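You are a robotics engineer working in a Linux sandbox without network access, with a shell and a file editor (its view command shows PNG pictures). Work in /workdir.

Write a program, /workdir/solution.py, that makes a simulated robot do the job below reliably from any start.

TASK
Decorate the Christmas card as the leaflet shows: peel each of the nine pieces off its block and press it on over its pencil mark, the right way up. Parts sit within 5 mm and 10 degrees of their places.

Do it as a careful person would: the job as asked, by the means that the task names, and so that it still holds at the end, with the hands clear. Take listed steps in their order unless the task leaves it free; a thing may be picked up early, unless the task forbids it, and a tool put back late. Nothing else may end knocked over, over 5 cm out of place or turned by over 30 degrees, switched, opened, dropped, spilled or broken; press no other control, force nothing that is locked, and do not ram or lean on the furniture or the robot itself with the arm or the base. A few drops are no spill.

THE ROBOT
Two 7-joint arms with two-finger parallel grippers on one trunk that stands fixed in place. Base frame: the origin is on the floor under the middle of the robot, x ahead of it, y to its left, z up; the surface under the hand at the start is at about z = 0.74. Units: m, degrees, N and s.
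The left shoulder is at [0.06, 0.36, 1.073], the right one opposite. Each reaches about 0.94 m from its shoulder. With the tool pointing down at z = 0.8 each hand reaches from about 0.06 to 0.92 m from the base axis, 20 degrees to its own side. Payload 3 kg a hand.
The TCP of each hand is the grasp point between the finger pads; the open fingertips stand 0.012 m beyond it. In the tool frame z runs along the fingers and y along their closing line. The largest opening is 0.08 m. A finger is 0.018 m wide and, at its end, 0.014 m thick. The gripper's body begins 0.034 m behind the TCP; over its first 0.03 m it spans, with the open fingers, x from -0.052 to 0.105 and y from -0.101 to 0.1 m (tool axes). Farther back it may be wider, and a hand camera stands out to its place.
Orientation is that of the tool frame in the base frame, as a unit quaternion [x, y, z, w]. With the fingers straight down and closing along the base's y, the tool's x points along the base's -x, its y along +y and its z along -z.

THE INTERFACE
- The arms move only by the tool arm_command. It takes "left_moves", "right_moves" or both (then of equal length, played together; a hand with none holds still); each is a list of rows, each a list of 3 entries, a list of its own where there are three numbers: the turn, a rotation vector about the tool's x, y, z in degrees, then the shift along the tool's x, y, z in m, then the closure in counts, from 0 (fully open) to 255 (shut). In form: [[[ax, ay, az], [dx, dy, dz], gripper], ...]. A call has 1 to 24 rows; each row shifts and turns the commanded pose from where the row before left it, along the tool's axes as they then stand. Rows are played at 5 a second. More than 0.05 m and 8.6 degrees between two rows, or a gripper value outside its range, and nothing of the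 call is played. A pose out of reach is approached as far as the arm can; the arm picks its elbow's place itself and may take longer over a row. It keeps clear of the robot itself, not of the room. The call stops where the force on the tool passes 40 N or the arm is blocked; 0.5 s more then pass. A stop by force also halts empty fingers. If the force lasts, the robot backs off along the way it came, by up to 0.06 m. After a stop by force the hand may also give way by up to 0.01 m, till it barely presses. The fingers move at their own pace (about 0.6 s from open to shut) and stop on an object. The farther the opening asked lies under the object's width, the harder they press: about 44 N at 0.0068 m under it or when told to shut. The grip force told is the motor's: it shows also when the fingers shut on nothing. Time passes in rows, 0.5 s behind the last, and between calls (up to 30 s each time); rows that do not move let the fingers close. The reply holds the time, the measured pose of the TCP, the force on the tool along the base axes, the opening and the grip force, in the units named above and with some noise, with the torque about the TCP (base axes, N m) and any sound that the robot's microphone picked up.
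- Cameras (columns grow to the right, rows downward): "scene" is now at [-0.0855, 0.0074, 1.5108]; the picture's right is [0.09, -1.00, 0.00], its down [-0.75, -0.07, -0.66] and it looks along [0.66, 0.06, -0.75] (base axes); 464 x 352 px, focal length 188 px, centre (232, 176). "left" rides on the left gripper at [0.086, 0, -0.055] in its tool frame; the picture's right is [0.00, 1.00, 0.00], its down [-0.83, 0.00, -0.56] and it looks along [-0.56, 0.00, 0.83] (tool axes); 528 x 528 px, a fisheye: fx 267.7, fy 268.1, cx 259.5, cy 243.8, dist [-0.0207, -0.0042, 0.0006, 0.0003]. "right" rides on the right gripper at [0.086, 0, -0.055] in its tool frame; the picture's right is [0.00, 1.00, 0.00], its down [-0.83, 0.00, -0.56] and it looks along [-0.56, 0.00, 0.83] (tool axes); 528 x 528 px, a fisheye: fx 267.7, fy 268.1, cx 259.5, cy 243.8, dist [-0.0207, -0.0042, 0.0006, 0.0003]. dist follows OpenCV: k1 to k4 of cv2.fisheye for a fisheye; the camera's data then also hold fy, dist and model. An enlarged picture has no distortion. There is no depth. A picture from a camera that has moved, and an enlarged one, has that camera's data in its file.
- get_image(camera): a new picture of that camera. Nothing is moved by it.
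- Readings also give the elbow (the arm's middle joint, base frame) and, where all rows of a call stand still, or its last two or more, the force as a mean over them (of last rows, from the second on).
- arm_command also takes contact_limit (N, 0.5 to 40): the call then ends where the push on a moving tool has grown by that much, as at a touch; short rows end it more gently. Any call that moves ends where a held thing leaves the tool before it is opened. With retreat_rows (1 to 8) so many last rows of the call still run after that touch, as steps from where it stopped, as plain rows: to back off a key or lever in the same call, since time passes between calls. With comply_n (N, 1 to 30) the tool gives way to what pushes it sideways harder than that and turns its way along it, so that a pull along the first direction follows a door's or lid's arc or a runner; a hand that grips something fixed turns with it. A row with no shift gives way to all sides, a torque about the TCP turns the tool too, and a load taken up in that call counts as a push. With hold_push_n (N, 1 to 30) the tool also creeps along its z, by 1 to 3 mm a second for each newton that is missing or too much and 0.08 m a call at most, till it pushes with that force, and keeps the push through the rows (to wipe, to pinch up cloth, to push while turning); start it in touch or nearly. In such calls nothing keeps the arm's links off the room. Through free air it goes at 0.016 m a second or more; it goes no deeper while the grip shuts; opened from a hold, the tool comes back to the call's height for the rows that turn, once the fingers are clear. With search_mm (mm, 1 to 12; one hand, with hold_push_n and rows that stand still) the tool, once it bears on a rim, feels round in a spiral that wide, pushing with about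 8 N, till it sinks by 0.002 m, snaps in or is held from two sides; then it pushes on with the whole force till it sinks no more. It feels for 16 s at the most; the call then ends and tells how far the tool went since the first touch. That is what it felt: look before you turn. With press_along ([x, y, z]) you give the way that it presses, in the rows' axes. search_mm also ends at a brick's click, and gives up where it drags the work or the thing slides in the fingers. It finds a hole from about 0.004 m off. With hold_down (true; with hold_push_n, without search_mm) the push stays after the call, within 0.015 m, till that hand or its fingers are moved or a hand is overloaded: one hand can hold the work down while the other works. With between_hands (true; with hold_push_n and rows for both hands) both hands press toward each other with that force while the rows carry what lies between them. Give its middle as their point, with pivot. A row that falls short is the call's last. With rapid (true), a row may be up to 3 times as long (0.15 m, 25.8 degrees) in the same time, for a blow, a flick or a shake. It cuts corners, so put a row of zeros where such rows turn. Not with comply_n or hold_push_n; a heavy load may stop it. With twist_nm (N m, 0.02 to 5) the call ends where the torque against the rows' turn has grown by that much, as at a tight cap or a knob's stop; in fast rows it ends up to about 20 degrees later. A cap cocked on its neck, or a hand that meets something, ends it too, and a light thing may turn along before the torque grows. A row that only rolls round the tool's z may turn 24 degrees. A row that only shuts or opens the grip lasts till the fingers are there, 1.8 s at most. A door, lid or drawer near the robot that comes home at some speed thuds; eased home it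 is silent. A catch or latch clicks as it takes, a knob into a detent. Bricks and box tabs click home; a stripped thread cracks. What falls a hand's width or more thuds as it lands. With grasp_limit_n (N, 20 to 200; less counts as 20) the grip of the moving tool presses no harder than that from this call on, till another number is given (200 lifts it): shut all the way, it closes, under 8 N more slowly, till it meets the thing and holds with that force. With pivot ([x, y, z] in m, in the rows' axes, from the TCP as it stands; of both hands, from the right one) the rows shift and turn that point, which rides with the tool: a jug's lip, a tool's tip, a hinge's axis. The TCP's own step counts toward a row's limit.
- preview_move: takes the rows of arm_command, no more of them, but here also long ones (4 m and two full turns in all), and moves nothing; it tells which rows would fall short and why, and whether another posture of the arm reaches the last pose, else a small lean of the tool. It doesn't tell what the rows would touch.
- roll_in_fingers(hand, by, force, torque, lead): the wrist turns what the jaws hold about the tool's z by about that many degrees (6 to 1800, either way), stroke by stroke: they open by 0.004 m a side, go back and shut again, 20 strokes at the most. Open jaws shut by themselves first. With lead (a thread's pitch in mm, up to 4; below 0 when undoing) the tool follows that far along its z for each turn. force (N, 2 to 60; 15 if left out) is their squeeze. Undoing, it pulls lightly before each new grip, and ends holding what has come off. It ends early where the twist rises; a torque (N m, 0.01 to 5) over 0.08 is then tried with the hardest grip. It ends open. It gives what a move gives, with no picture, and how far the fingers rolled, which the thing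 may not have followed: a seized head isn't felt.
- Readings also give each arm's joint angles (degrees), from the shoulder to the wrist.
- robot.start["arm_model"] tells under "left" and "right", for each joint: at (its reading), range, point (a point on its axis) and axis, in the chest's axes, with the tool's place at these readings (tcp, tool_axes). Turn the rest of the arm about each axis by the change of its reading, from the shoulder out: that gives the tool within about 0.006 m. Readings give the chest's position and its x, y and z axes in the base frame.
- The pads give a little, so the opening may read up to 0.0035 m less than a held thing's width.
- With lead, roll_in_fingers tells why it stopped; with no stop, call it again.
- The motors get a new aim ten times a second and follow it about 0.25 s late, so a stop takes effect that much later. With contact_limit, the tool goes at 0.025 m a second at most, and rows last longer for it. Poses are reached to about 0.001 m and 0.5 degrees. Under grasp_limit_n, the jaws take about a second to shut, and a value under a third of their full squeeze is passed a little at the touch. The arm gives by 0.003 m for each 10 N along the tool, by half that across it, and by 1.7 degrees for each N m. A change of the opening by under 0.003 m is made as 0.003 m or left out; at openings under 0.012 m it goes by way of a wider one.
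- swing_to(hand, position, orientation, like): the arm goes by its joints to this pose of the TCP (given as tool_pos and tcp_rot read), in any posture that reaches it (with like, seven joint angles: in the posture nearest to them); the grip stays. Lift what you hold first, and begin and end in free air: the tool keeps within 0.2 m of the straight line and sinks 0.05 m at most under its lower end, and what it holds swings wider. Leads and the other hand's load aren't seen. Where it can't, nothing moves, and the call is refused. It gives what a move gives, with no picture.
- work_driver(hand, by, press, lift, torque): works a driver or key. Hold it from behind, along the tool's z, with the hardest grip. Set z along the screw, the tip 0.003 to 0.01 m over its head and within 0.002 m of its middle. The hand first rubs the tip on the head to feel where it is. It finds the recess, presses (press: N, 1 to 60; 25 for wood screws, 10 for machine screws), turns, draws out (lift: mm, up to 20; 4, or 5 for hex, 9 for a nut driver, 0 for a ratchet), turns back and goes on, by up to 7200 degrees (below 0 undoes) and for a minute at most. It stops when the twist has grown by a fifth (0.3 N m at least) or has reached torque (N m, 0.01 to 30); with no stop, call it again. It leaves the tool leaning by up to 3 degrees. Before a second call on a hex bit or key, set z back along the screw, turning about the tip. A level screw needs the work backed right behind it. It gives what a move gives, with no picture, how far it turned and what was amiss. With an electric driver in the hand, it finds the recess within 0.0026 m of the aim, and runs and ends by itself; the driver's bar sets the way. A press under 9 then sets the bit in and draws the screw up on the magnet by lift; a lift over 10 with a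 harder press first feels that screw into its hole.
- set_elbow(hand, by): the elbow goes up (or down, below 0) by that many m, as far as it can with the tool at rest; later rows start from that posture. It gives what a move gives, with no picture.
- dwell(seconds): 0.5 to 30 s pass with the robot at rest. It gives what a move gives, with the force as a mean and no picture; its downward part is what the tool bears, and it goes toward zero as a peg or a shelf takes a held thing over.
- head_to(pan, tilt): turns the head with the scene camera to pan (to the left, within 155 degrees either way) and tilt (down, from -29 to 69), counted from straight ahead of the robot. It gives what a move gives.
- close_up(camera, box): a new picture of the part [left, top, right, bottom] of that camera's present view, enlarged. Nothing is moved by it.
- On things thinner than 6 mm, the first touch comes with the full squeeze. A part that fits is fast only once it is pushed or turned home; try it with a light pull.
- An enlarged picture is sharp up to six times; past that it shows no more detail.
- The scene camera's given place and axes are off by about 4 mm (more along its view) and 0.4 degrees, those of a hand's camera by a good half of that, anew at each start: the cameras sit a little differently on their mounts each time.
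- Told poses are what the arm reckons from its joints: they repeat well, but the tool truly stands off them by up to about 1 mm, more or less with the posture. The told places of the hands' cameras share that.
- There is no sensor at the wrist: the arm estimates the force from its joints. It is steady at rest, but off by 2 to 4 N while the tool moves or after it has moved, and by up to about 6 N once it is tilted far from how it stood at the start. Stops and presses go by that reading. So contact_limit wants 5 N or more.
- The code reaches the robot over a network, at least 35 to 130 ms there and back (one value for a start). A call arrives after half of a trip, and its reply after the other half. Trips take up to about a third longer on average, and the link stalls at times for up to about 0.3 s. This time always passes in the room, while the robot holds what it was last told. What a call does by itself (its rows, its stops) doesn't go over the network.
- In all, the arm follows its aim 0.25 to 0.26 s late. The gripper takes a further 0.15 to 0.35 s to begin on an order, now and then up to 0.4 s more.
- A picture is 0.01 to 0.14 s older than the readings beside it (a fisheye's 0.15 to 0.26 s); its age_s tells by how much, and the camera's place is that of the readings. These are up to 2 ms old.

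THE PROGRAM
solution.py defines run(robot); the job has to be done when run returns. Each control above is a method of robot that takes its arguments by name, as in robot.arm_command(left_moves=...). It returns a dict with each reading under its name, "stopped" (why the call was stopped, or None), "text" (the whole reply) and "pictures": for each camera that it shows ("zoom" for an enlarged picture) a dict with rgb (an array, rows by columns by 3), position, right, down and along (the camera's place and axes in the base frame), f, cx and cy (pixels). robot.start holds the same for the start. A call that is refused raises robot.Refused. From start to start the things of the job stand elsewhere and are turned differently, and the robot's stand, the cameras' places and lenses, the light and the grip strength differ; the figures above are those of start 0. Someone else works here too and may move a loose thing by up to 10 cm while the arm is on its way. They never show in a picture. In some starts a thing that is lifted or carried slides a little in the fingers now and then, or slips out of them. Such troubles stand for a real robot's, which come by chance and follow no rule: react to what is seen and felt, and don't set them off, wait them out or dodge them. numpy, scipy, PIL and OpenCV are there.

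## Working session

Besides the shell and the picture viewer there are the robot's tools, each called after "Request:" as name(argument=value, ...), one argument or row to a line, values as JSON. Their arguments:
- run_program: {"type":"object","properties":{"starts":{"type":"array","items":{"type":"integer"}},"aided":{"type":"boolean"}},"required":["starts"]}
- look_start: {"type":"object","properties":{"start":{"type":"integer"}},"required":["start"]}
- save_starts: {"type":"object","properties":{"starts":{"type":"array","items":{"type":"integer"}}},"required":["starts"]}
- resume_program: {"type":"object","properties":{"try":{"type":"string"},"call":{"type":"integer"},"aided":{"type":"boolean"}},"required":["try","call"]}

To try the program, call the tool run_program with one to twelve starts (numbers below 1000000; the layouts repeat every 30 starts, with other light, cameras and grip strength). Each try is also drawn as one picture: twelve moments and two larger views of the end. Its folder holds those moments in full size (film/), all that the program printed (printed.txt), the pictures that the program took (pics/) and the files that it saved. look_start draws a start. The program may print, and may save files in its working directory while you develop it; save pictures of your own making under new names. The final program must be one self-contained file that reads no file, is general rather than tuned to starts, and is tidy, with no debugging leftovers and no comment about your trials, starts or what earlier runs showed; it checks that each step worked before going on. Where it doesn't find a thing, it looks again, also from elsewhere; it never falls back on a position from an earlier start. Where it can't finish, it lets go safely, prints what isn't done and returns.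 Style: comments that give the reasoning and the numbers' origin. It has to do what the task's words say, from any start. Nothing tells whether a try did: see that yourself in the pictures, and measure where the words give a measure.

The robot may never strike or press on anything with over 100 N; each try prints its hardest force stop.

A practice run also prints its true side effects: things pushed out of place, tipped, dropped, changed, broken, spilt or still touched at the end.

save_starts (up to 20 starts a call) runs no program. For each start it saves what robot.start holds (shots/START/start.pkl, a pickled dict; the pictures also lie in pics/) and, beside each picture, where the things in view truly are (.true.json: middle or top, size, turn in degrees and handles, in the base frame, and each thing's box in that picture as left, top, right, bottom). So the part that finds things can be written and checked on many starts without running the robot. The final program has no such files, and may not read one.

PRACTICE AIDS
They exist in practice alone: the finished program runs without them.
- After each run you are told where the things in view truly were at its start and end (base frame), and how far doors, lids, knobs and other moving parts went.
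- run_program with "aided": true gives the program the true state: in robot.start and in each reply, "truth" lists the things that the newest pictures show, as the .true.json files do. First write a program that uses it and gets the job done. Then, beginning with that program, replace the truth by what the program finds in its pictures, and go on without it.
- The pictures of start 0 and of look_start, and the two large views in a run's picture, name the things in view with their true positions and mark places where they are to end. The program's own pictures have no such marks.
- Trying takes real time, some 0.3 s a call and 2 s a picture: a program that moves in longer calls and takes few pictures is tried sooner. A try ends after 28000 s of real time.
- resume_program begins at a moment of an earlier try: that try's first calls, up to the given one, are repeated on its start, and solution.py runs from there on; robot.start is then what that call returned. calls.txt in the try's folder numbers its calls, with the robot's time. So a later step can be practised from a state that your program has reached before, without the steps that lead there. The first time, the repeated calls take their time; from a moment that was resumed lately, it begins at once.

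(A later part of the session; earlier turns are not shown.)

```bash
cd /workdir && ls && cat mk.sh && wc -l src/* && cat src/a_head.py src/b_vision.py
```

```text
body.py
body_aided1.py
clr.py
collect.py
common.py
dat.py
dev.py
err.py
exp.py
exp_drag.py
exp_drop.py
exp_jewel.py
exp_pull.py
exp_twig.py
inhand.py
lf.py
mk.sh
outlines.pkl
pics
rep.py
rep2.py
runs
sh.sh
shots
solution.py
src
src_v2
start0
t1.py
t10.py
t11.py
t12.py
t13.py
t14.py
t15.py
t16.py
t17.py
t2.py
t3.py
t4.py
t5.py
t6.py
t7.py
t8.py
t9.py
tab.py
v
vis.py
#!/bin/bash
cd /workdir; cat src/a_head.py src/b_vision.py src/c_piece.py src/d_motion.py src/e_job.py > vis.py
cat vis.py "$@" > solution.py
  162 src/a_head.py
  219 src/b_vision.py
  169 src/c_piece.py
   80 src/d_motion.py
  410 src/e_job.py
 1040 total
"""Decorates the Christmas card: peels nine pieces off their blocks and presses them on their pencil marks.

1. Find the card, touch it once with each hand for its height, and fit each hand camera's mount to
   three views of the card's border.
2. Read the pencil marks off the card. Find the pieces on the board by the marks' outlines and keep a
   top view of each, by which it is known again later: on its block, in the fingers or where it fell.
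3. In the leaflet's order: look, grip by the edges, peel, hover over the mark, measure piece and card in
   one picture, set down, press on with the fingertips, and look whether it sits right.
4. Check the whole card and redo what is off.

A pose is (x, y, z, yaw): metres in the base frame and degrees. Yaw 0 is the right way up as the robot
sees it, so a thing's own x runs up the card and its own y to the left.
"""
from dataclasses import dataclass
from itertools import product

import cv2
import numpy as np
from scipy import ndimage, optimize
from scipy.spatial.transform import Rotation

MM = 1e-3

# The kit, measured in top views and by touch.
CARD_HALF = np.array([84.5, 59.0]) * MM     # the cream field inside the red border
BORDER = 4.5 * MM                           # the red border
PLINTH_HALF = np.array([114, 94]) * MM      # the dark plinth that the card lies on
STOP_MIDDLE, STOP_HALF = np.array([84.5, 59.5]) * MM, 10 * MM   # the white stops round the card's corners
BOARD_END = 180 * MM                        # from the card to the middle of the blocks on either side
STOP_TOP = 1 * MM                           # the stops, from the card's face
BLOCK_TOP = -2 * MM                         # the blocks' tops and the plinth, from the card's face
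BOARD_TOP = -11 * MM                        # the teal board, from the card's face
MARK_INSET = 2.1 * MM                       # from the inside of a pencil line to the piece's edge
OUTLINE_CELL = 0.25 * MM                    # a third of a pencil line's width
PATTERN_CELL = 0.5 * MM                     # a hand camera's pixel at 0.13 m

# The hand, from the robot's description.
TIP = 12 * MM                               # fingertips beyond the TCP
FINGER = np.array([18, 14.7]) * MM          # a fingertip's width, and its thickness with the pad
CAMERA = np.array([86, 0, -55]) * MM        # hand camera in the tool frame
CAMERA_TO_TOOL = np.array([[0, -0.83, -0.56], [1, 0, 0], [0, -0.56, 0.83]])
DOWN = np.diag([-1.0, 1.0, -1.0])           # fingers down, closing along y: hand yaw 0
WIDE = 80 * MM
REACH = 0.78                                # level, from the shoulder, with the fingers down at the table

# Where to look for the card first: all that both hands reach, 0.02 m over the table's 0.74.
TABLE, TABLE_HALF = np.array([0.55, 0, 0.761, 0]), (0.35, 0.45)

# How to work.
LOW, WHOLE_CARD, HIGH = 0.13, 0.165, 0.2    # camera heights for the longest piece, the card, an end of the board
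CLEAR = 16 * MM             # over the card: 6 mm over the tallest piece
CARRY_STEP = 35 * MM        # a row with a piece in the fingers
GRIP = 20                   # N, the lightest grip there is
RELEASE = 4 * MM            # the opening reads about 1.3 mm short, and 3 mm is its smallest change
PRESS_DEPTH = 5 * MM        # the arm gives about 1 mm for 2.3 N, so this is a thumb's press of 11 N
PRESS_FORCE = 7             # N that have to show for it; the reading is off by up to 4 N
GOOD_SHIFT, GOOD_TURN = 3.5 * MM, 7     # the task's 5 mm and 10 degrees, less the error of a sighting
ATTEMPTS = 12
# Correlations. A piece in plain view scores over 0.85, and anything else under 0.65.
ROUGH_MATCH, MATCH, SURE_MATCH = 0.45, 0.72, 0.85


@dataclass(frozen=True)
class Kind:
    """One sort of piece. Sizes are in mm, up the card and across it."""
    name: str
    size: tuple
    height: float
    grip_yaw: float         # 0 closes the fingers across the card, 90 along it: where the neighbours leave room
    grip_up: float = 0      # grip point, mm up from the middle
    tip_rise: float = 0.5   # fingertips, mm over the underside: low for a full hold, yet off the card
    paint: str = ""         # plain pieces are told by this colour, printed ones by their print
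    mark: tuple = None      # size of the mark's outline, if it is not the piece's
    bias: tuple = (0, 0)    # mm to the left and degrees off the mark, to make room for a finger


# The twig is held on two of its lobes. The gap between it and the small cone is 16.8 mm, and a finger
# that lets go needs 16.7 mm, so both give way a little, well inside the 5 mm and 10 degrees allowed.
TWIG = Kind("fir twig", (97, 29), 3.5, 0, grip_up=-5, bias=(1.0, 2.0))
GARLAND = Kind("holly garland", (24, 96), 3.5, 90)
LARGE_CONE = Kind("large pine cone", (54, 40), 3.5, 90)
SMALL_CONE = Kind("small pine cone", (35, 27), 3.5, 0, bias=(-1.5, 0))
STRIP = Kind("greeting strip", (16, 62), 3.5, 0)
# The bow is held high by its loops, so that the finger passes over the end of the strip.
BOW = Kind("ribbon bow", (28, 40), 10, 0, grip_up=3, tip_rise=5, paint="red", mark=(16, 30))
# A jewel is a dome: the fingers ride up on it unless they meet its very rim.
RED_JEWEL = Kind("red jewel", (12, 12), 6, 90, tip_rise=0, paint="red")
GOLD_JEWEL = Kind("gold jewel", (12, 12), 6, 90, tip_rise=0, paint="gold")
# The leaflet's order; its jewels run red, gold, red from the top of the card. The large cone goes on
# before the small one because a finger needs the small one's place.
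LEAFLET = (TWIG, GARLAND, LARGE_CONE, SMALL_CONE, STRIP, BOW, RED_JEWEL, GOLD_JEWEL, RED_JEWEL)
# The bow's mark is only its glue pad. This is the left half of its outline from above, in mm.
BOW_HALF = ((11.5, 0), (10, 4), (14, 20), (1, 20), (3, 5), (-8.5, 15.5), (-14, 8), (1, 0))
BOW_LOOPS_HALF = ((11, 0), (11, 20), (1, 20), (1, 0))       # the part of it that stands high enough to grip


# ---------------------------------------------------------------- plane geometry

def turn(yaw):
    c, s = np.cos(np.radians(yaw)), np.sin(np.radians(yaw))
    return np.array([[c, -s, 0], [s, c, 0], [0, 0, 1]])


def wrap(angle, period=360):
    return (angle + period / 2) % period - period / 2


def to_base(pose, local):
    """Base-frame places of points given as (x, y) in the frame of a pose."""
    return np.asarray(local) @ turn(pose[3])[:, :2].T + pose[:3]


def to_local(pose, points):
    return (np.asarray(points)[..., :2] - pose[:2]) @ turn(pose[3])[:2, :2]


def compose(pose, inner):
    """The base-frame pose of `inner`, which is given in the frame of `pose`."""
    return np.append(to_base(pose, inner[:2]) + [0, 0, inner[2]], pose[3] + inner[3])


def relative(pose, other):
    """The pose `other` in the frame of `pose`."""
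    return np.array([*to_local(pose, other), other[2] - pose[2], wrap(other[3] - pose[3])])


def at_height(pose, z):
    return np.array([pose[0], pose[1], z, pose[3]])


def distance(a, b):
    return float(np.hypot(*(np.asarray(a)[:2] - np.asarray(b)[:2])))


def grid(half, cell):
    """(x, y) of the cells of a centred map; its rows run along x, its columns along y."""
    nx, ny = np.ceil(np.broadcast_to(half, 2) / cell).astype(int)
    return np.stack(np.meshgrid(np.arange(-nx, nx + 1), np.arange(-ny, ny + 1), indexing="ij"), -1) * cell


def sample(values, cell, local):
    """A centred map's values at the given (x, y); zero outside it."""
    index = np.moveaxis(np.asarray(local) / cell + (np.array(values.shape) - 1) / 2, -1, 0)
    return ndimage.map_coordinates(values.astype(np.float32), index, order=1)


def grown(mask, cell, by):
    """The mask grown by a distance, or shrunk by a negative one."""
    if by < 0:
        return ndimage.distance_transform_edt(mask) * cell > -by
    return ndimage.distance_transform_edt(~mask) * cell <= by


def regions(mask, cell, smallest, largest):
    """The mask's connected regions within these areas, their holes filled."""
    labels, _ = ndimage.label(mask)
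    for number, box in enumerate(ndimage.find_objects(labels), 1):
        part = ndimage.binary_fill_holes(labels[box] == number)
        if smallest < part.sum() * cell ** 2 < largest:
            region = np.zeros_like(mask)
            region[box] = part
            yield region


# ---------------------------------------------------------------- pictures

class Picture:
    """A picture with its camera; `mount` corrects the told camera pose and `white` the colour cast."""

    def __init__(self, data, opening=None, mount=np.zeros(6), white=np.ones(3)):
        self.data, self.opening = data, opening
        self.rgb = np.asarray(data["rgb"], np.float32) / np.float32(white)
        self.origin, self.axes = self.mounted(mount)

    def mounted(self, mount):
        axes = np.column_stack([self.data[key] for key in ("right", "down", "along")])
        return self.data["position"] + axes @ mount[:3], axes @ Rotation.from_rotvec(mount[3:]).as_matrix()

    def colours(self, points):
        """Colours at an (n, m) array of base-frame points, and which of them the camera can see."""
        rays = (points - self.origin) @ self.axes
        radius = np.hypot(rays[..., 0], rays[..., 1]) + 1e-12
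        angle = np.arctan2(radius, rays[..., 2])
        seen = angle < np.radians(59)               # the fisheye's image circle ends at 62 degrees
        angle = np.minimum(angle, 1.2)
        if self.data.get("model") == "fisheye":
            spread = angle * (1 + sum(k * angle ** (2 * i + 2) for i, k in enumerate(self.data["dist"])))
        else:
            spread = np.tan(angle)
        u = self.data["cx"] + self.data["f"] * spread * rays[..., 0] / radius
        v = self.data["cy"] + self.data.get("fy", self.data["f"]) * spread * rays[..., 1] / radius
        seen &= (u > 1) & (v > 1) & (u < self.rgb.shape[1] - 2) & (v < self.rgb.shape[0] - 2)
        if self.opening is not None:
            # Where each ray crosses the fingers' front face tells whether a finger or the palm hides it.
            tool = rays @ CAMERA_TO_TOOL.T
            crossing = CAMERA + tool * ((CAMERA[0] - FINGER[0] / 2) / np.maximum(-tool[..., :1], 1e-6))
            aside, depth = np.abs(crossing[..., 1]) - self.opening / 2, crossing[..., 2]
            finger = (depth < TIP + 3 * MM) & (aside > -MM) & (aside < 18 * MM + 0.8 * np.maximum(-depth, 0))
            seen &= ~((tool[..., 0] < 0) & (finger | (depth < -20 * MM)))
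        rgb = cv2.remap(self.rgb, u.astype(np.float32), v.astype(np.float32), cv2.INTER_LINEAR)
        return rgb, seen

    def at_height(self, pose, z):
        """A pose moved along its line of sight to a known height: a picture tells direction best."""
        ray = pose[:3] - self.origin
        return np.append(self.origin + ray * (z - self.origin[2]) / ray[2], pose[3])

    def top_view(self, pose, half, cell):
        """The level plane through the pose as a centred map in the pose's frame."""
        return self.colours(to_base(pose, grid(half, cell)))


def log_ratio(rgb, a, b):
    """Log ratio of two channels: shade does not change it. The offset calms the grain in the dark."""
    return np.log((rgb[..., a] + 6) / (rgb[..., b] + 6))


def ramp(values, low, high):
    return np.clip((values - low) / (high - low), 0, 1)


def painted(rgb, paint):
    """0 to 1 for how red or gold a colour is. With the card as white, log(r/g) is about 1 on red paint
    and under 0.4 on the wood, and log(g/b) over 1 on gold and under 0.5 on the wood and the blocks."""
    redness = log_ratio(rgb, 0, 1)
    if paint == "red":
        return ramp(redness, 0.35, 0.75)
    return ramp(log_ratio(rgb, 1, 2), 0.45, 0.85) * ramp(redness, -0.05, 0.1)


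def print_detail(rgb, seen, cell):
    """The 1 to 5 mm detail of the log brightness, which the hand's soft shadows leave alone."""
    def blur(size):
        return (cv2.GaussianBlur(brightness * weight, (0, 0), size / cell)
                / (cv2.GaussianBlur(weight, (0, 0), size / cell) + 1e-6))
    brightness, weight = np.log(rgb.mean(-1) + 8), seen.astype(np.float32)
    return (blur(0.6 * MM) - blur(2.5 * MM)) * weight


def search(values, pattern, weight, pattern_cell, cell, yaws, allowed=None):
    """Best place of a pattern in a centred map by normalised correlation: its pose there, and its score."""
    values = values.astype(np.float32)
    reach = np.linalg.norm(grid(np.array(weight.shape) // 2, 1)[weight > 0], axis=-1).max() * pattern_cell
    cells, best = grid(reach, cell), (None, -1.0)
    places = grid(np.array(values.shape) // 2, 1) * cell
    for yaw in yaws:
        local = cells @ turn(yaw)[:2, :2]
        mask, turned = sample(weight, pattern_cell, local), sample(pattern, pattern_cell, local)
        turned = turned - np.average(turned, weights=mask)
        product, total, squares = (cv2.filter2D(image, -1, kernel.astype(np.float32), borderType=cv2.BORDER_CONSTANT)
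                                   for image, kernel in ((values, turned * mask), (values, mask), (values ** 2, mask)))
        energy = np.sum(mask * turned ** 2)
        # The floor keeps the grain of a blank surface from scoring like the real thing.
        score = product / np.sqrt(np.maximum(squares - total ** 2 / mask.sum(), 0.1 * energy) * energy)
        if allowed is not None:
            score = np.where(allowed, score, -1)
        index = np.unravel_index(np.argmax(score), score.shape)
        if score[index] > best[1]:
            best = np.array([*places[index], 0, yaw]), float(score[index])
    return best


# ---------------------------------------------------------------- the card

def spot_card(picture, around, half):
    """Rough pose and score of the most card-like thing near a pose: a bright field on a dark plinth."""
    cell = 3 * MM
    rgb, seen = picture.top_view(around, half, cell)
    if not seen.any():
        return around, 0.0
    brightness = np.log(rgb[..., 1] + 8)
    brightness = (brightness - np.median(brightness[seen])) * seen
    field = np.all(np.abs(grid(PLINTH_HALF, cell)) < CARD_HALF, axis=-1).astype(float)
    pose, score = search(brightness, field, np.ones_like(field), cell, cell, np.arange(-88, 90, 4.0))
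    return compose(around, pose), score


def border_points(picture, card, reach):
    """Where the cream field meets the red border, looked for within `reach` of where the pose puts it.

    Gives the points, the outward normals of their sides in the card's frame, and the normals of all the
    places where a point should have been found.
    """
    step = 0.25 * MM
    offsets = np.arange(-reach - 3 * MM, reach + 3 * MM, step)
    normals = np.repeat([[1, 0], [-1, 0], [0, 1], [0, -1]], 40, axis=0)
    along = np.tile(np.linspace(-0.94, 0.94, 40), 4)[:, None]
    feet = (normals + along * normals[:, ::-1]) * CARD_HALF
    rgb, seen = picture.colours(to_base(card, feet[:, None] + offsets[:, None] * normals[:, None]))
    fall = -ndimage.gaussian_filter1d(rgb[..., 1], 0.6 * MM / step, axis=1, order=1)
    redness = ndimage.uniform_filter1d(log_ratio(rgb, 0, 1), 6, axis=1)
    lag = int(2 * MM / step)    # the middle of the 4.5 mm border
    clear = ndimage.minimum_filter1d(seen, 2 * lag + 1, axis=1) & (np.abs(offsets) < reach)
    fall *= clear & (np.roll(redness, -lag, axis=1) - np.roll(redness, lag, axis=1) > 0.25)
    peak = np.argmax(fall, axis=1)
    expected, found = clear[:, len(offsets) // 2], fall.max(axis=1) > 0
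    points = to_base(card, feet + offsets[peak][:, None] * normals)
    return points[found], normals[found], normals[expected]


def border_misses(card, points, normals):
    return np.sum(to_local(card, points) * normals - CARD_HALF * np.abs(normals), axis=1)


def fit_card(picture, guess, free_height=False):
    """The card's pose from its border, starting within 10 mm of the truth; None if it is not there."""
    card = np.array(guess, float)
    free = [0, 1, 2, 3] if free_height else [0, 1, 3]
    for reach in (12 * MM, 6 * MM, 3 * MM):
        points, normals, expected = border_points(picture, card, reach)
        if len(points) < 15:
            return None
        rays = points - picture.origin
        # Far stretches count for little: they are seen at a slant, and a piece's edge may stand before them.
        lengths = np.linalg.norm(rays, axis=1)
        trust = (lengths.min() / lengths) ** 3

        def misses(values):
            card[free] = values
            on_plane = picture.origin + rays * ((card[2] - picture.origin[2]) / rays[:, 2:])
            return trust * border_misses(card, on_plane, normals)
        fit = optimize.least_squares(misses, card[free], x_scale=np.array([MM, MM, MM, 1])[free],
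                                     loss="soft_l1", f_scale=0.3 * MM)
        good = np.abs(misses(fit.x)) < 1.5 * MM
    # Both directions have to be pinned by a fair share of the border that is in view.
    pinned = np.abs(normals[good]).sum(axis=0)
    return card if np.all(pinned >= np.maximum(4, 0.25 * np.abs(expected).sum(axis=0))) else None


def fit_mount(views, card_z):
    """The camera's error on its mount from (picture, rough card pose) pairs taken at several hand yaws.

    Gives the error (shift and turn in the camera's axes), the card's pose and the rms miss of the fit.
    """
    sightings = []
    for picture, card in views:
        points, normals, _ = border_points(picture, card, 2 * MM)
        sightings.append((picture, (points - picture.origin) @ picture.axes, normals))
    spread = np.array([2.5 * MM] * 3 + [np.radians(0.25)] * 3)     # as the robot's description gives it

    def misses(values):
        card, result = np.insert(values[6:], 2, card_z), []
        for picture, rays, normals in sightings:
            origin, axes = picture.mounted(values[:6])
            rays = rays @ axes.T
            result.append(border_misses(card, origin + rays * ((card_z - origin[2]) / rays[:, 2:]), normals))
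        return np.concatenate(result + [values[:6] / spread * MM])
    start = np.concatenate([np.zeros(6), np.delete(views[0][1], 2)])
    fit = optimize.least_squares(misses, start, x_scale=[*spread, MM, MM, 1], loss="soft_l1", f_scale=0.5 * MM)
    return fit.x[:6], np.insert(fit.x[6:], 2, card_z), float(np.sqrt(np.mean(fit.fun ** 2)))


def read_marks(pictures, card):
    """For each step of the leaflet: its mark's middle on the card and the outline of its piece as a
    centred map of OUTLINE_CELL. None unless all nine are found."""
    cell = OUTLINE_CELL
    lines, weights = 0, 1e-9
    for picture in pictures:
        rgb, seen = picture.top_view(card, CARD_HALF, cell)
        # The card's green print hardly shows in the green channel. Near views count for more.
        line = cv2.morphologyEx(np.log(rgb[..., 1] + 8), cv2.MORPH_BLACKHAT, np.ones((15, 15)))
        weight = seen / np.linalg.norm(to_base(card, grid(CARD_HALF, cell)) - picture.origin, axis=-1) ** 6
        lines, weights = lines + line * weight, weights + weight
    lines = lines / weights
    for share in (0.4, 0.3, 0.5, 0.2):      # of a pencil line's depth; the lines cover about 4 % of the card
        outlines = []
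        for inside in regions(lines < share * np.percentile(lines, 98), cell, 30 * MM ** 2, 3000 * MM ** 2):
            outline = grown(inside, cell, MARK_INSET)
            cells = grid(CARD_HALF, cell)[outline]
            middle, size = (cells.max(axis=0) + cells.min(axis=0)) / 2, np.ptp(cells, axis=0)
            outlines.append((middle, size, sample(outline, cell, grid(size / 2 + 5 * MM, cell) + middle) > 0.5))
        outlines.sort(key=lambda found: -found[0][0])
        marks = []
        for kind in LEAFLET:
            fits = [np.abs(size / MM - (kind.mark or kind.size)).max() < 4 for _, size, _ in outlines]
            if any(fits):
                middle, _, outline = outlines.pop(fits.index(True))
                marks.append((middle, outline))
        if len(marks) == len(LEAFLET):
            return marks
    return None
```

```bash
cd /workdir && cat src/c_piece.py src/d_motion.py
```

```text
# ---------------------------------------------------------------- the pieces

def off_teal(rgb, seen, cell):
    """0 on the teal board and 1 on anything warmer, with the dark green inside a pale rim closed."""
    warmth = cv2.GaussianBlur(log_ratio(rgb, 0, 2), (0, 0), 0.8)
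    teal = seen & (log_ratio(rgb, 0, 1) < -0.15) & (warmth < -0.15)
    if teal.sum() < 100:
        return np.ones(seen.shape)
    values = np.where(seen, ramp(warmth / np.median(warmth[teal]), 0.7, 0.2), 1)
    for region in regions(values > 0.5, cell, 50 * MM ** 2, 3000 * MM ** 2):
        values[ndimage.binary_erosion(region, iterations=round(MM / cell))] = 1
    return values


def inside(outline, pose, points):
    return sample(outline, OUTLINE_CELL, to_local(pose, points)) > 0.5


def points_of(outline, every=1):
    return (grid(np.array(outline.shape) // 2, 1) * OUTLINE_CELL)[::every, ::every][outline[::every, ::every]]


def mirrored_outline(half):
    """A centred map of the symmetric shape whose left half has these corners, in mm."""
    corners = np.vstack([half, np.array(half[::-1]) * [1, -1]]) * MM / OUTLINE_CELL
    outline = np.zeros(grid(25 * MM, OUTLINE_CELL).shape[:2], np.uint8)
    return cv2.fillPoly(outline, [np.round(corners[:, ::-1] + len(outline) // 2).astype(np.int32)], 1) > 0


def rim_of(outline):
    """Points on the outline's convex hull: a finger is too wide for its notches."""
    hull = cv2.convexHull(cv2.findNonZero(outline.astype(np.uint8)))
    return points_of(cv2.polylines(np.zeros(outline.shape, np.uint8), [hull], True, 1) > 0)


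def best_of(matches):
    return max(matches, key=lambda match: match[1])


class Piece:
    """One step of the leaflet: what the piece looks like, where it is and where it belongs.

    A piece's pose is that of the middle of its underside. `mark`, `block` and `place` are such poses in
    the card's frame, so that they follow when the board is moved.
    """

    def __init__(self, kind, middle, outline):
        self.kind, self.mark = kind, np.array([*middle, 0, 0])
        self.block = self.place = self.hand = None
        self.pressed = self.learnt = False
        self.slope = np.zeros(2)    # of its underside, along its own x and y
        self.tried = []             # where the hand has reached for it, in the card's frame
        self.pad = outline          # the sticky part, which it stands on and which its block is cut to
        # An overlap of a millimetre or two decides whether it rests on a neighbour, so several are tried.
        self.soles = [points_of(grown(outline, OUTLINE_CELL, by * MM), 4) for by in (-1, 1, -3.5)]
        self.outline = mirrored_outline(BOW_HALF) if kind is BOW else outline
        self.rim = rim_of(mirrored_outline(BOW_LOOPS_HALF) if kind is BOW else outline)
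        self.round = kind.size[0] == kind.size[1]
        # A print lies on the top face. A raised piece is measured by its near edges, at its foot.
        self.face = 0.5 * MM if kind.paint else kind.height * MM
        # Until a print is learnt, the pattern is the silhouette with a margin round it. That cannot tell
        # a strip from one turned half round, but the kit lays its pieces out more or less upright.
        self.cells = grid(np.array(kind.size) / 2 * MM + 4 * MM, PATTERN_CELL)
        self.silhouette = sample(self.outline, OUTLINE_CELL, self.cells) > 0.5
        self.pattern = cv2.GaussianBlur(self.silhouette.astype(np.float32), (0, 0), 0.7 * MM / PATTERN_CELL)
        self.weight = grown(self.silhouette, PATTERN_CELL, 3 * MM)
        self.look = self.paint_look if kind.paint else off_teal
        self.ways = (0, 180) if kind is BOW else (0,)

    def learn(self, picture, pose):
        """Keeps the print as seen at this pose, clear of the edge, where the background would mix in."""
        rgb, seen = picture.colours(to_base(pose + [0, 0, self.face, 0], self.cells))
        self.pattern = print_detail(rgb, seen, PATTERN_CELL)
        self.weight = grown(self.silhouette, PATTERN_CELL, -1.5 * MM) & seen
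        self.look, self.ways, self.learnt = print_detail, (0, 180), True

    def paint_look(self, rgb, seen, cell):
        return cv2.GaussianBlur(painted(rgb, self.kind.paint).astype(np.float32), (0, 0), 0.5 * MM / cell) * seen

    def usual_yaw(self):
        return self.hand.handy(self.kind.grip_yaw)

    def holds(self):
        """Ways to take the piece: the hand's pose in its frame, the two points that the pads meet, and a
        price for differing from the usual grip and for edges that would turn it or wedge it out."""
        for extra, aside in product(range(-180, 180, 15), (0, 4, -4, 8, -8, 14, -14, 22, -22)):
            grip = compose(np.array([self.kind.grip_up * MM, 0, 0, self.kind.grip_yaw + extra]), [aside * MM, 0, 0, 0])
            rim = to_local(grip, self.rim)
            under, inner = (rim[np.abs(rim[:, 0]) < FINGER[0] / 2 - margin] for margin in (0, 2 * MM))
            if len(inner) == 0:
                continue
            left, right = (under[side * under[:, 1] > np.max(side * under[:, 1]) - 0.5 * MM] for side in (1, -1))
            width = np.ptp(under[:, 1])
            skew = max(0, left[:, 0].min() - right[:, 0].max(), right[:, 0].min() - left[:, 0].max()) / width
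            wedge = (width - np.ptp(inner[:, 1])) / (4 * MM)
            price = 0 if extra % 180 == 0 and aside == 0 else (
                0.5 + abs(wrap(extra, 180)) / 180 + abs(aside) / 16 + 10 * max(0, skew - 0.1) + 10 * max(0, wedge - 0.2))
            contacts = np.array([[left[:, 0].mean(), under[:, 1].max()], [right[:, 0].mean(), under[:, 1].min()]])
            yield compose(grip, [0, contacts[:, 1].mean(), 0, 0]), to_base(grip, contacts)[:, :2], width, price

    def in_place(self):
        off = relative(self.mark, self.place)
        return np.linalg.norm(off[:3]) < GOOD_SHIFT and (self.round or abs(off[3]) < GOOD_TURN)

    def done(self):
        return self.pressed and self.place is not None and self.in_place()

    def telling(self, picture, pose):
        """The pattern's cells that count from this camera: not what a raised piece's body may cover
        behind its foot, nor its top, where the light glints."""
        if not self.kind.paint:
            return self.weight
        lean = to_local(pose, picture.origin) * self.kind.height * MM / (pose[2] - picture.origin[2])
        body = np.any([sample(self.silhouette, PATTERN_CELL, self.cells - share * lean) > 0.5
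                       for share in (0.25, 0.5, 0.75, 1)], axis=0)
        top = sample(grown(self.silhouette, PATTERN_CELL, -2.5 * MM), PATTERN_CELL, self.cells - 0.9 * lean) > 0.5
        return self.weight & (self.silhouette | ~body) & ~top

    def find(self, picture, around, reach, swing, avoid=()):
        """The piece's pose within `reach` and `swing` degrees of a pose, and the score of the match.

        `avoid` lists (piece, pose) of the other pieces, which a mere colour or shape could be taken for.
        """
        cell, radius = MM, np.linalg.norm(self.rim, axis=1).max()
        half = reach + radius + 6 * MM
        places = grid(half, cell)
        allowed = np.linalg.norm(places, axis=-1) <= reach
        for other, pose in () if self.learnt else avoid:
            allowed &= ~inside(other.outline, pose, to_base(around, places))
        # Steps of yaw that move the piece's ends by 2.5 mm, about the grain of a print.
        steps = 0 if self.round else int(np.ceil(np.radians(swing) * radius / (2.5 * MM)))
        values = self.look(*picture.top_view(around + [0, 0, self.face, 0], half, cell), cell)
        pose, _ = search(values, self.pattern, self.telling(picture, around), PATTERN_CELL, cell,
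                         np.linspace(-swing, swing, 2 * steps + 1) if steps else [0], allowed)
        return (around, 0.0) if pose is None else self.refine(picture, compose(around, pose))

    def refine(self, picture, pose):
        """Fits the pose closely. A print's perspective also gives its height and lets it be tilted."""
        plane = pose + [0, 0, self.face, 0]
        rgb, seen = picture.top_view(plane, self.cells[-1, -1] + 10 * MM, PATTERN_CELL)
        values = self.look(rgb, seen, PATTERN_CELL)
        used = self.telling(picture, pose) & (sample(seen, PATTERN_CELL, self.cells) > 0.5)
        if used.sum() < 0.25 * self.weight.sum():
            return pose, 0.0
        points = np.column_stack([self.cells[used], np.zeros(used.sum())])
        eye = np.append(to_local(plane, picture.origin), picture.origin[2] - plane[2])

        def normalised(v):
            return (v - v.mean()) / (np.linalg.norm(v - v.mean()) + 1e-9)
        wanted = normalised(self.pattern[used])
        free = [0, 1] if self.round else [0, 1, 2, 3, 4, 5] if self.learnt else [0, 1, 5]
        change = np.zeros(6)    # shift in mm and turn in degrees

        def misses(trial):
            change[free] = trial
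            rays = Rotation.from_rotvec(change[3:], degrees=True).apply(points) + change[:3] * MM - eye
            on_plane = (eye - rays * (eye[2] / rays[:, 2:]))[:, :2]
            # A weak pull toward level and the expected height settles what the picture leaves open.
            return np.append(normalised(sample(values, PATTERN_CELL, on_plane)) - wanted,
                             change[2:5] * [0.02, 0.005, 0.005])

        def slopes(trial):
            here = misses(trial)
            return np.column_stack([(misses(trial + nudge) - here) / 0.05 for nudge in 0.05 * np.eye(len(free))])
        fit = optimize.least_squares(misses, np.zeros(len(free)), slopes, xtol=1e-3, ftol=1e-3, max_nfev=20)
        score = 1 - np.sum(misses(fit.x)[:-3] ** 2) / 2
        return compose(pose, np.append(change[:3] * MM, change[5])), float(score)


# ---------------------------------------------------------------- the hands

class Trouble(Exception):
    """The job cannot go on."""


class Missed(Exception):
    """A step did not work; look again and retry."""


class Hand:
    """One arm. Its pose is the measured one of the point between the fingertips."""

    def __init__(self, robot, name):
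        self.robot, self.name = robot, name
        self.side = 1 if name == "left" else -1
        self.outward = -90 * self.side      # the yaw that puts the camera on the hand's own side
        self.mid_yaw = -40 * self.side      # 90 degrees more meet the wrist's end, or turn the camera to the leaflet
        self.shoulder = np.array([0.06, 0.36 * self.side])
        self.tip, self.mount, self.white = TIP, np.zeros(6), np.ones(3)
        self.closure = 0
        self.read(robot.start)

    def read(self, reply):
        self.rotation = Rotation.from_quat(reply[self.name + "_tcp_rot"]).as_matrix()
        ahead = -self.rotation[:, 0]
        yaw = self.mid_yaw + wrap(np.degrees(np.arctan2(ahead[1], ahead[0])) - self.mid_yaw)
        self.pose = np.append(reply[self.name + "_tool_pos"], yaw) - [0, 0, self.tip, 0]
        self.opening, self.push = reply[self.name + "_grip_width"], reply[self.name + "_force"][2]
        # Squeezing, yet kept open: the narrowest piece is 12 mm wide.
        self.holding = reply[self.name + "_finger_force"] > GRIP / 2 and self.opening > 6 * MM

    def handy(self, yaw):
        """Of the two yaws with the same closing line, the one nearer the middle of the wrist's range."""
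        return self.mid_yaw + wrap(yaw - self.mid_yaw, 180)

    def picture(self):
        data = self.robot.get_image(camera=self.name)["pictures"][self.name]
        return Picture(data, self.opening, self.mount, self.white)


def under_fingers(pose, opening):
    """Points under and between the fingertips, with 1 mm to spare at their sides."""
    return to_base(pose, grid([FINGER[0] / 2 + MM, opening / 2 + FINGER[1]], MM))


class Path:
    """Rows for one hand. They start from the measured pose, so that no error adds up from call to call."""

    def __init__(self, hand):
        self.hand, self.rows = hand, []
        self.pose, self.rotation, self.closure = hand.pose, hand.rotation, hand.closure

    def to(self, pose, step=45 * MM, opening=None):
        """A straight line, in rows under the limits of 0.05 m and 8.6 degrees; it also takes out any lean."""
        if opening is not None:
            self.closure = int(round(255 * np.clip(1 - opening / WIDE, 0, 1)))
        lean = Rotation.from_matrix(DOWN @ turn(-self.pose[3]) @ self.rotation).as_rotvec(degrees=True)
        start, change = self.pose, pose - self.pose
        count = int(np.ceil(max(1, np.linalg.norm(change[:3]) / step, np.linalg.norm([change[3], *lean]) / 8.3)))
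        for share in np.arange(1, count + 1) / count:
            goal = start + share * change
            rotation = turn(goal[3]) @ DOWN @ Rotation.from_rotvec(lean * (1 - share), degrees=True).as_matrix()
            self.rows.append([Rotation.from_matrix(self.rotation.T @ rotation).as_rotvec(degrees=True).tolist(),
                              (self.rotation.T @ (goal - self.pose)[:3]).tolist(), self.closure])
            self.pose, self.rotation = goal, rotation
        return self

    def height(self, z, step=45 * MM):
        return self.to(at_height(self.pose, z), step)

    def rise(self, z):
        return self.height(z) if self.pose[2] < z - 2 * MM else self

    def hold(self, rows=1, opening=None):
        for _ in range(rows):
            self.to(self.pose, opening=opening)
        return self
```

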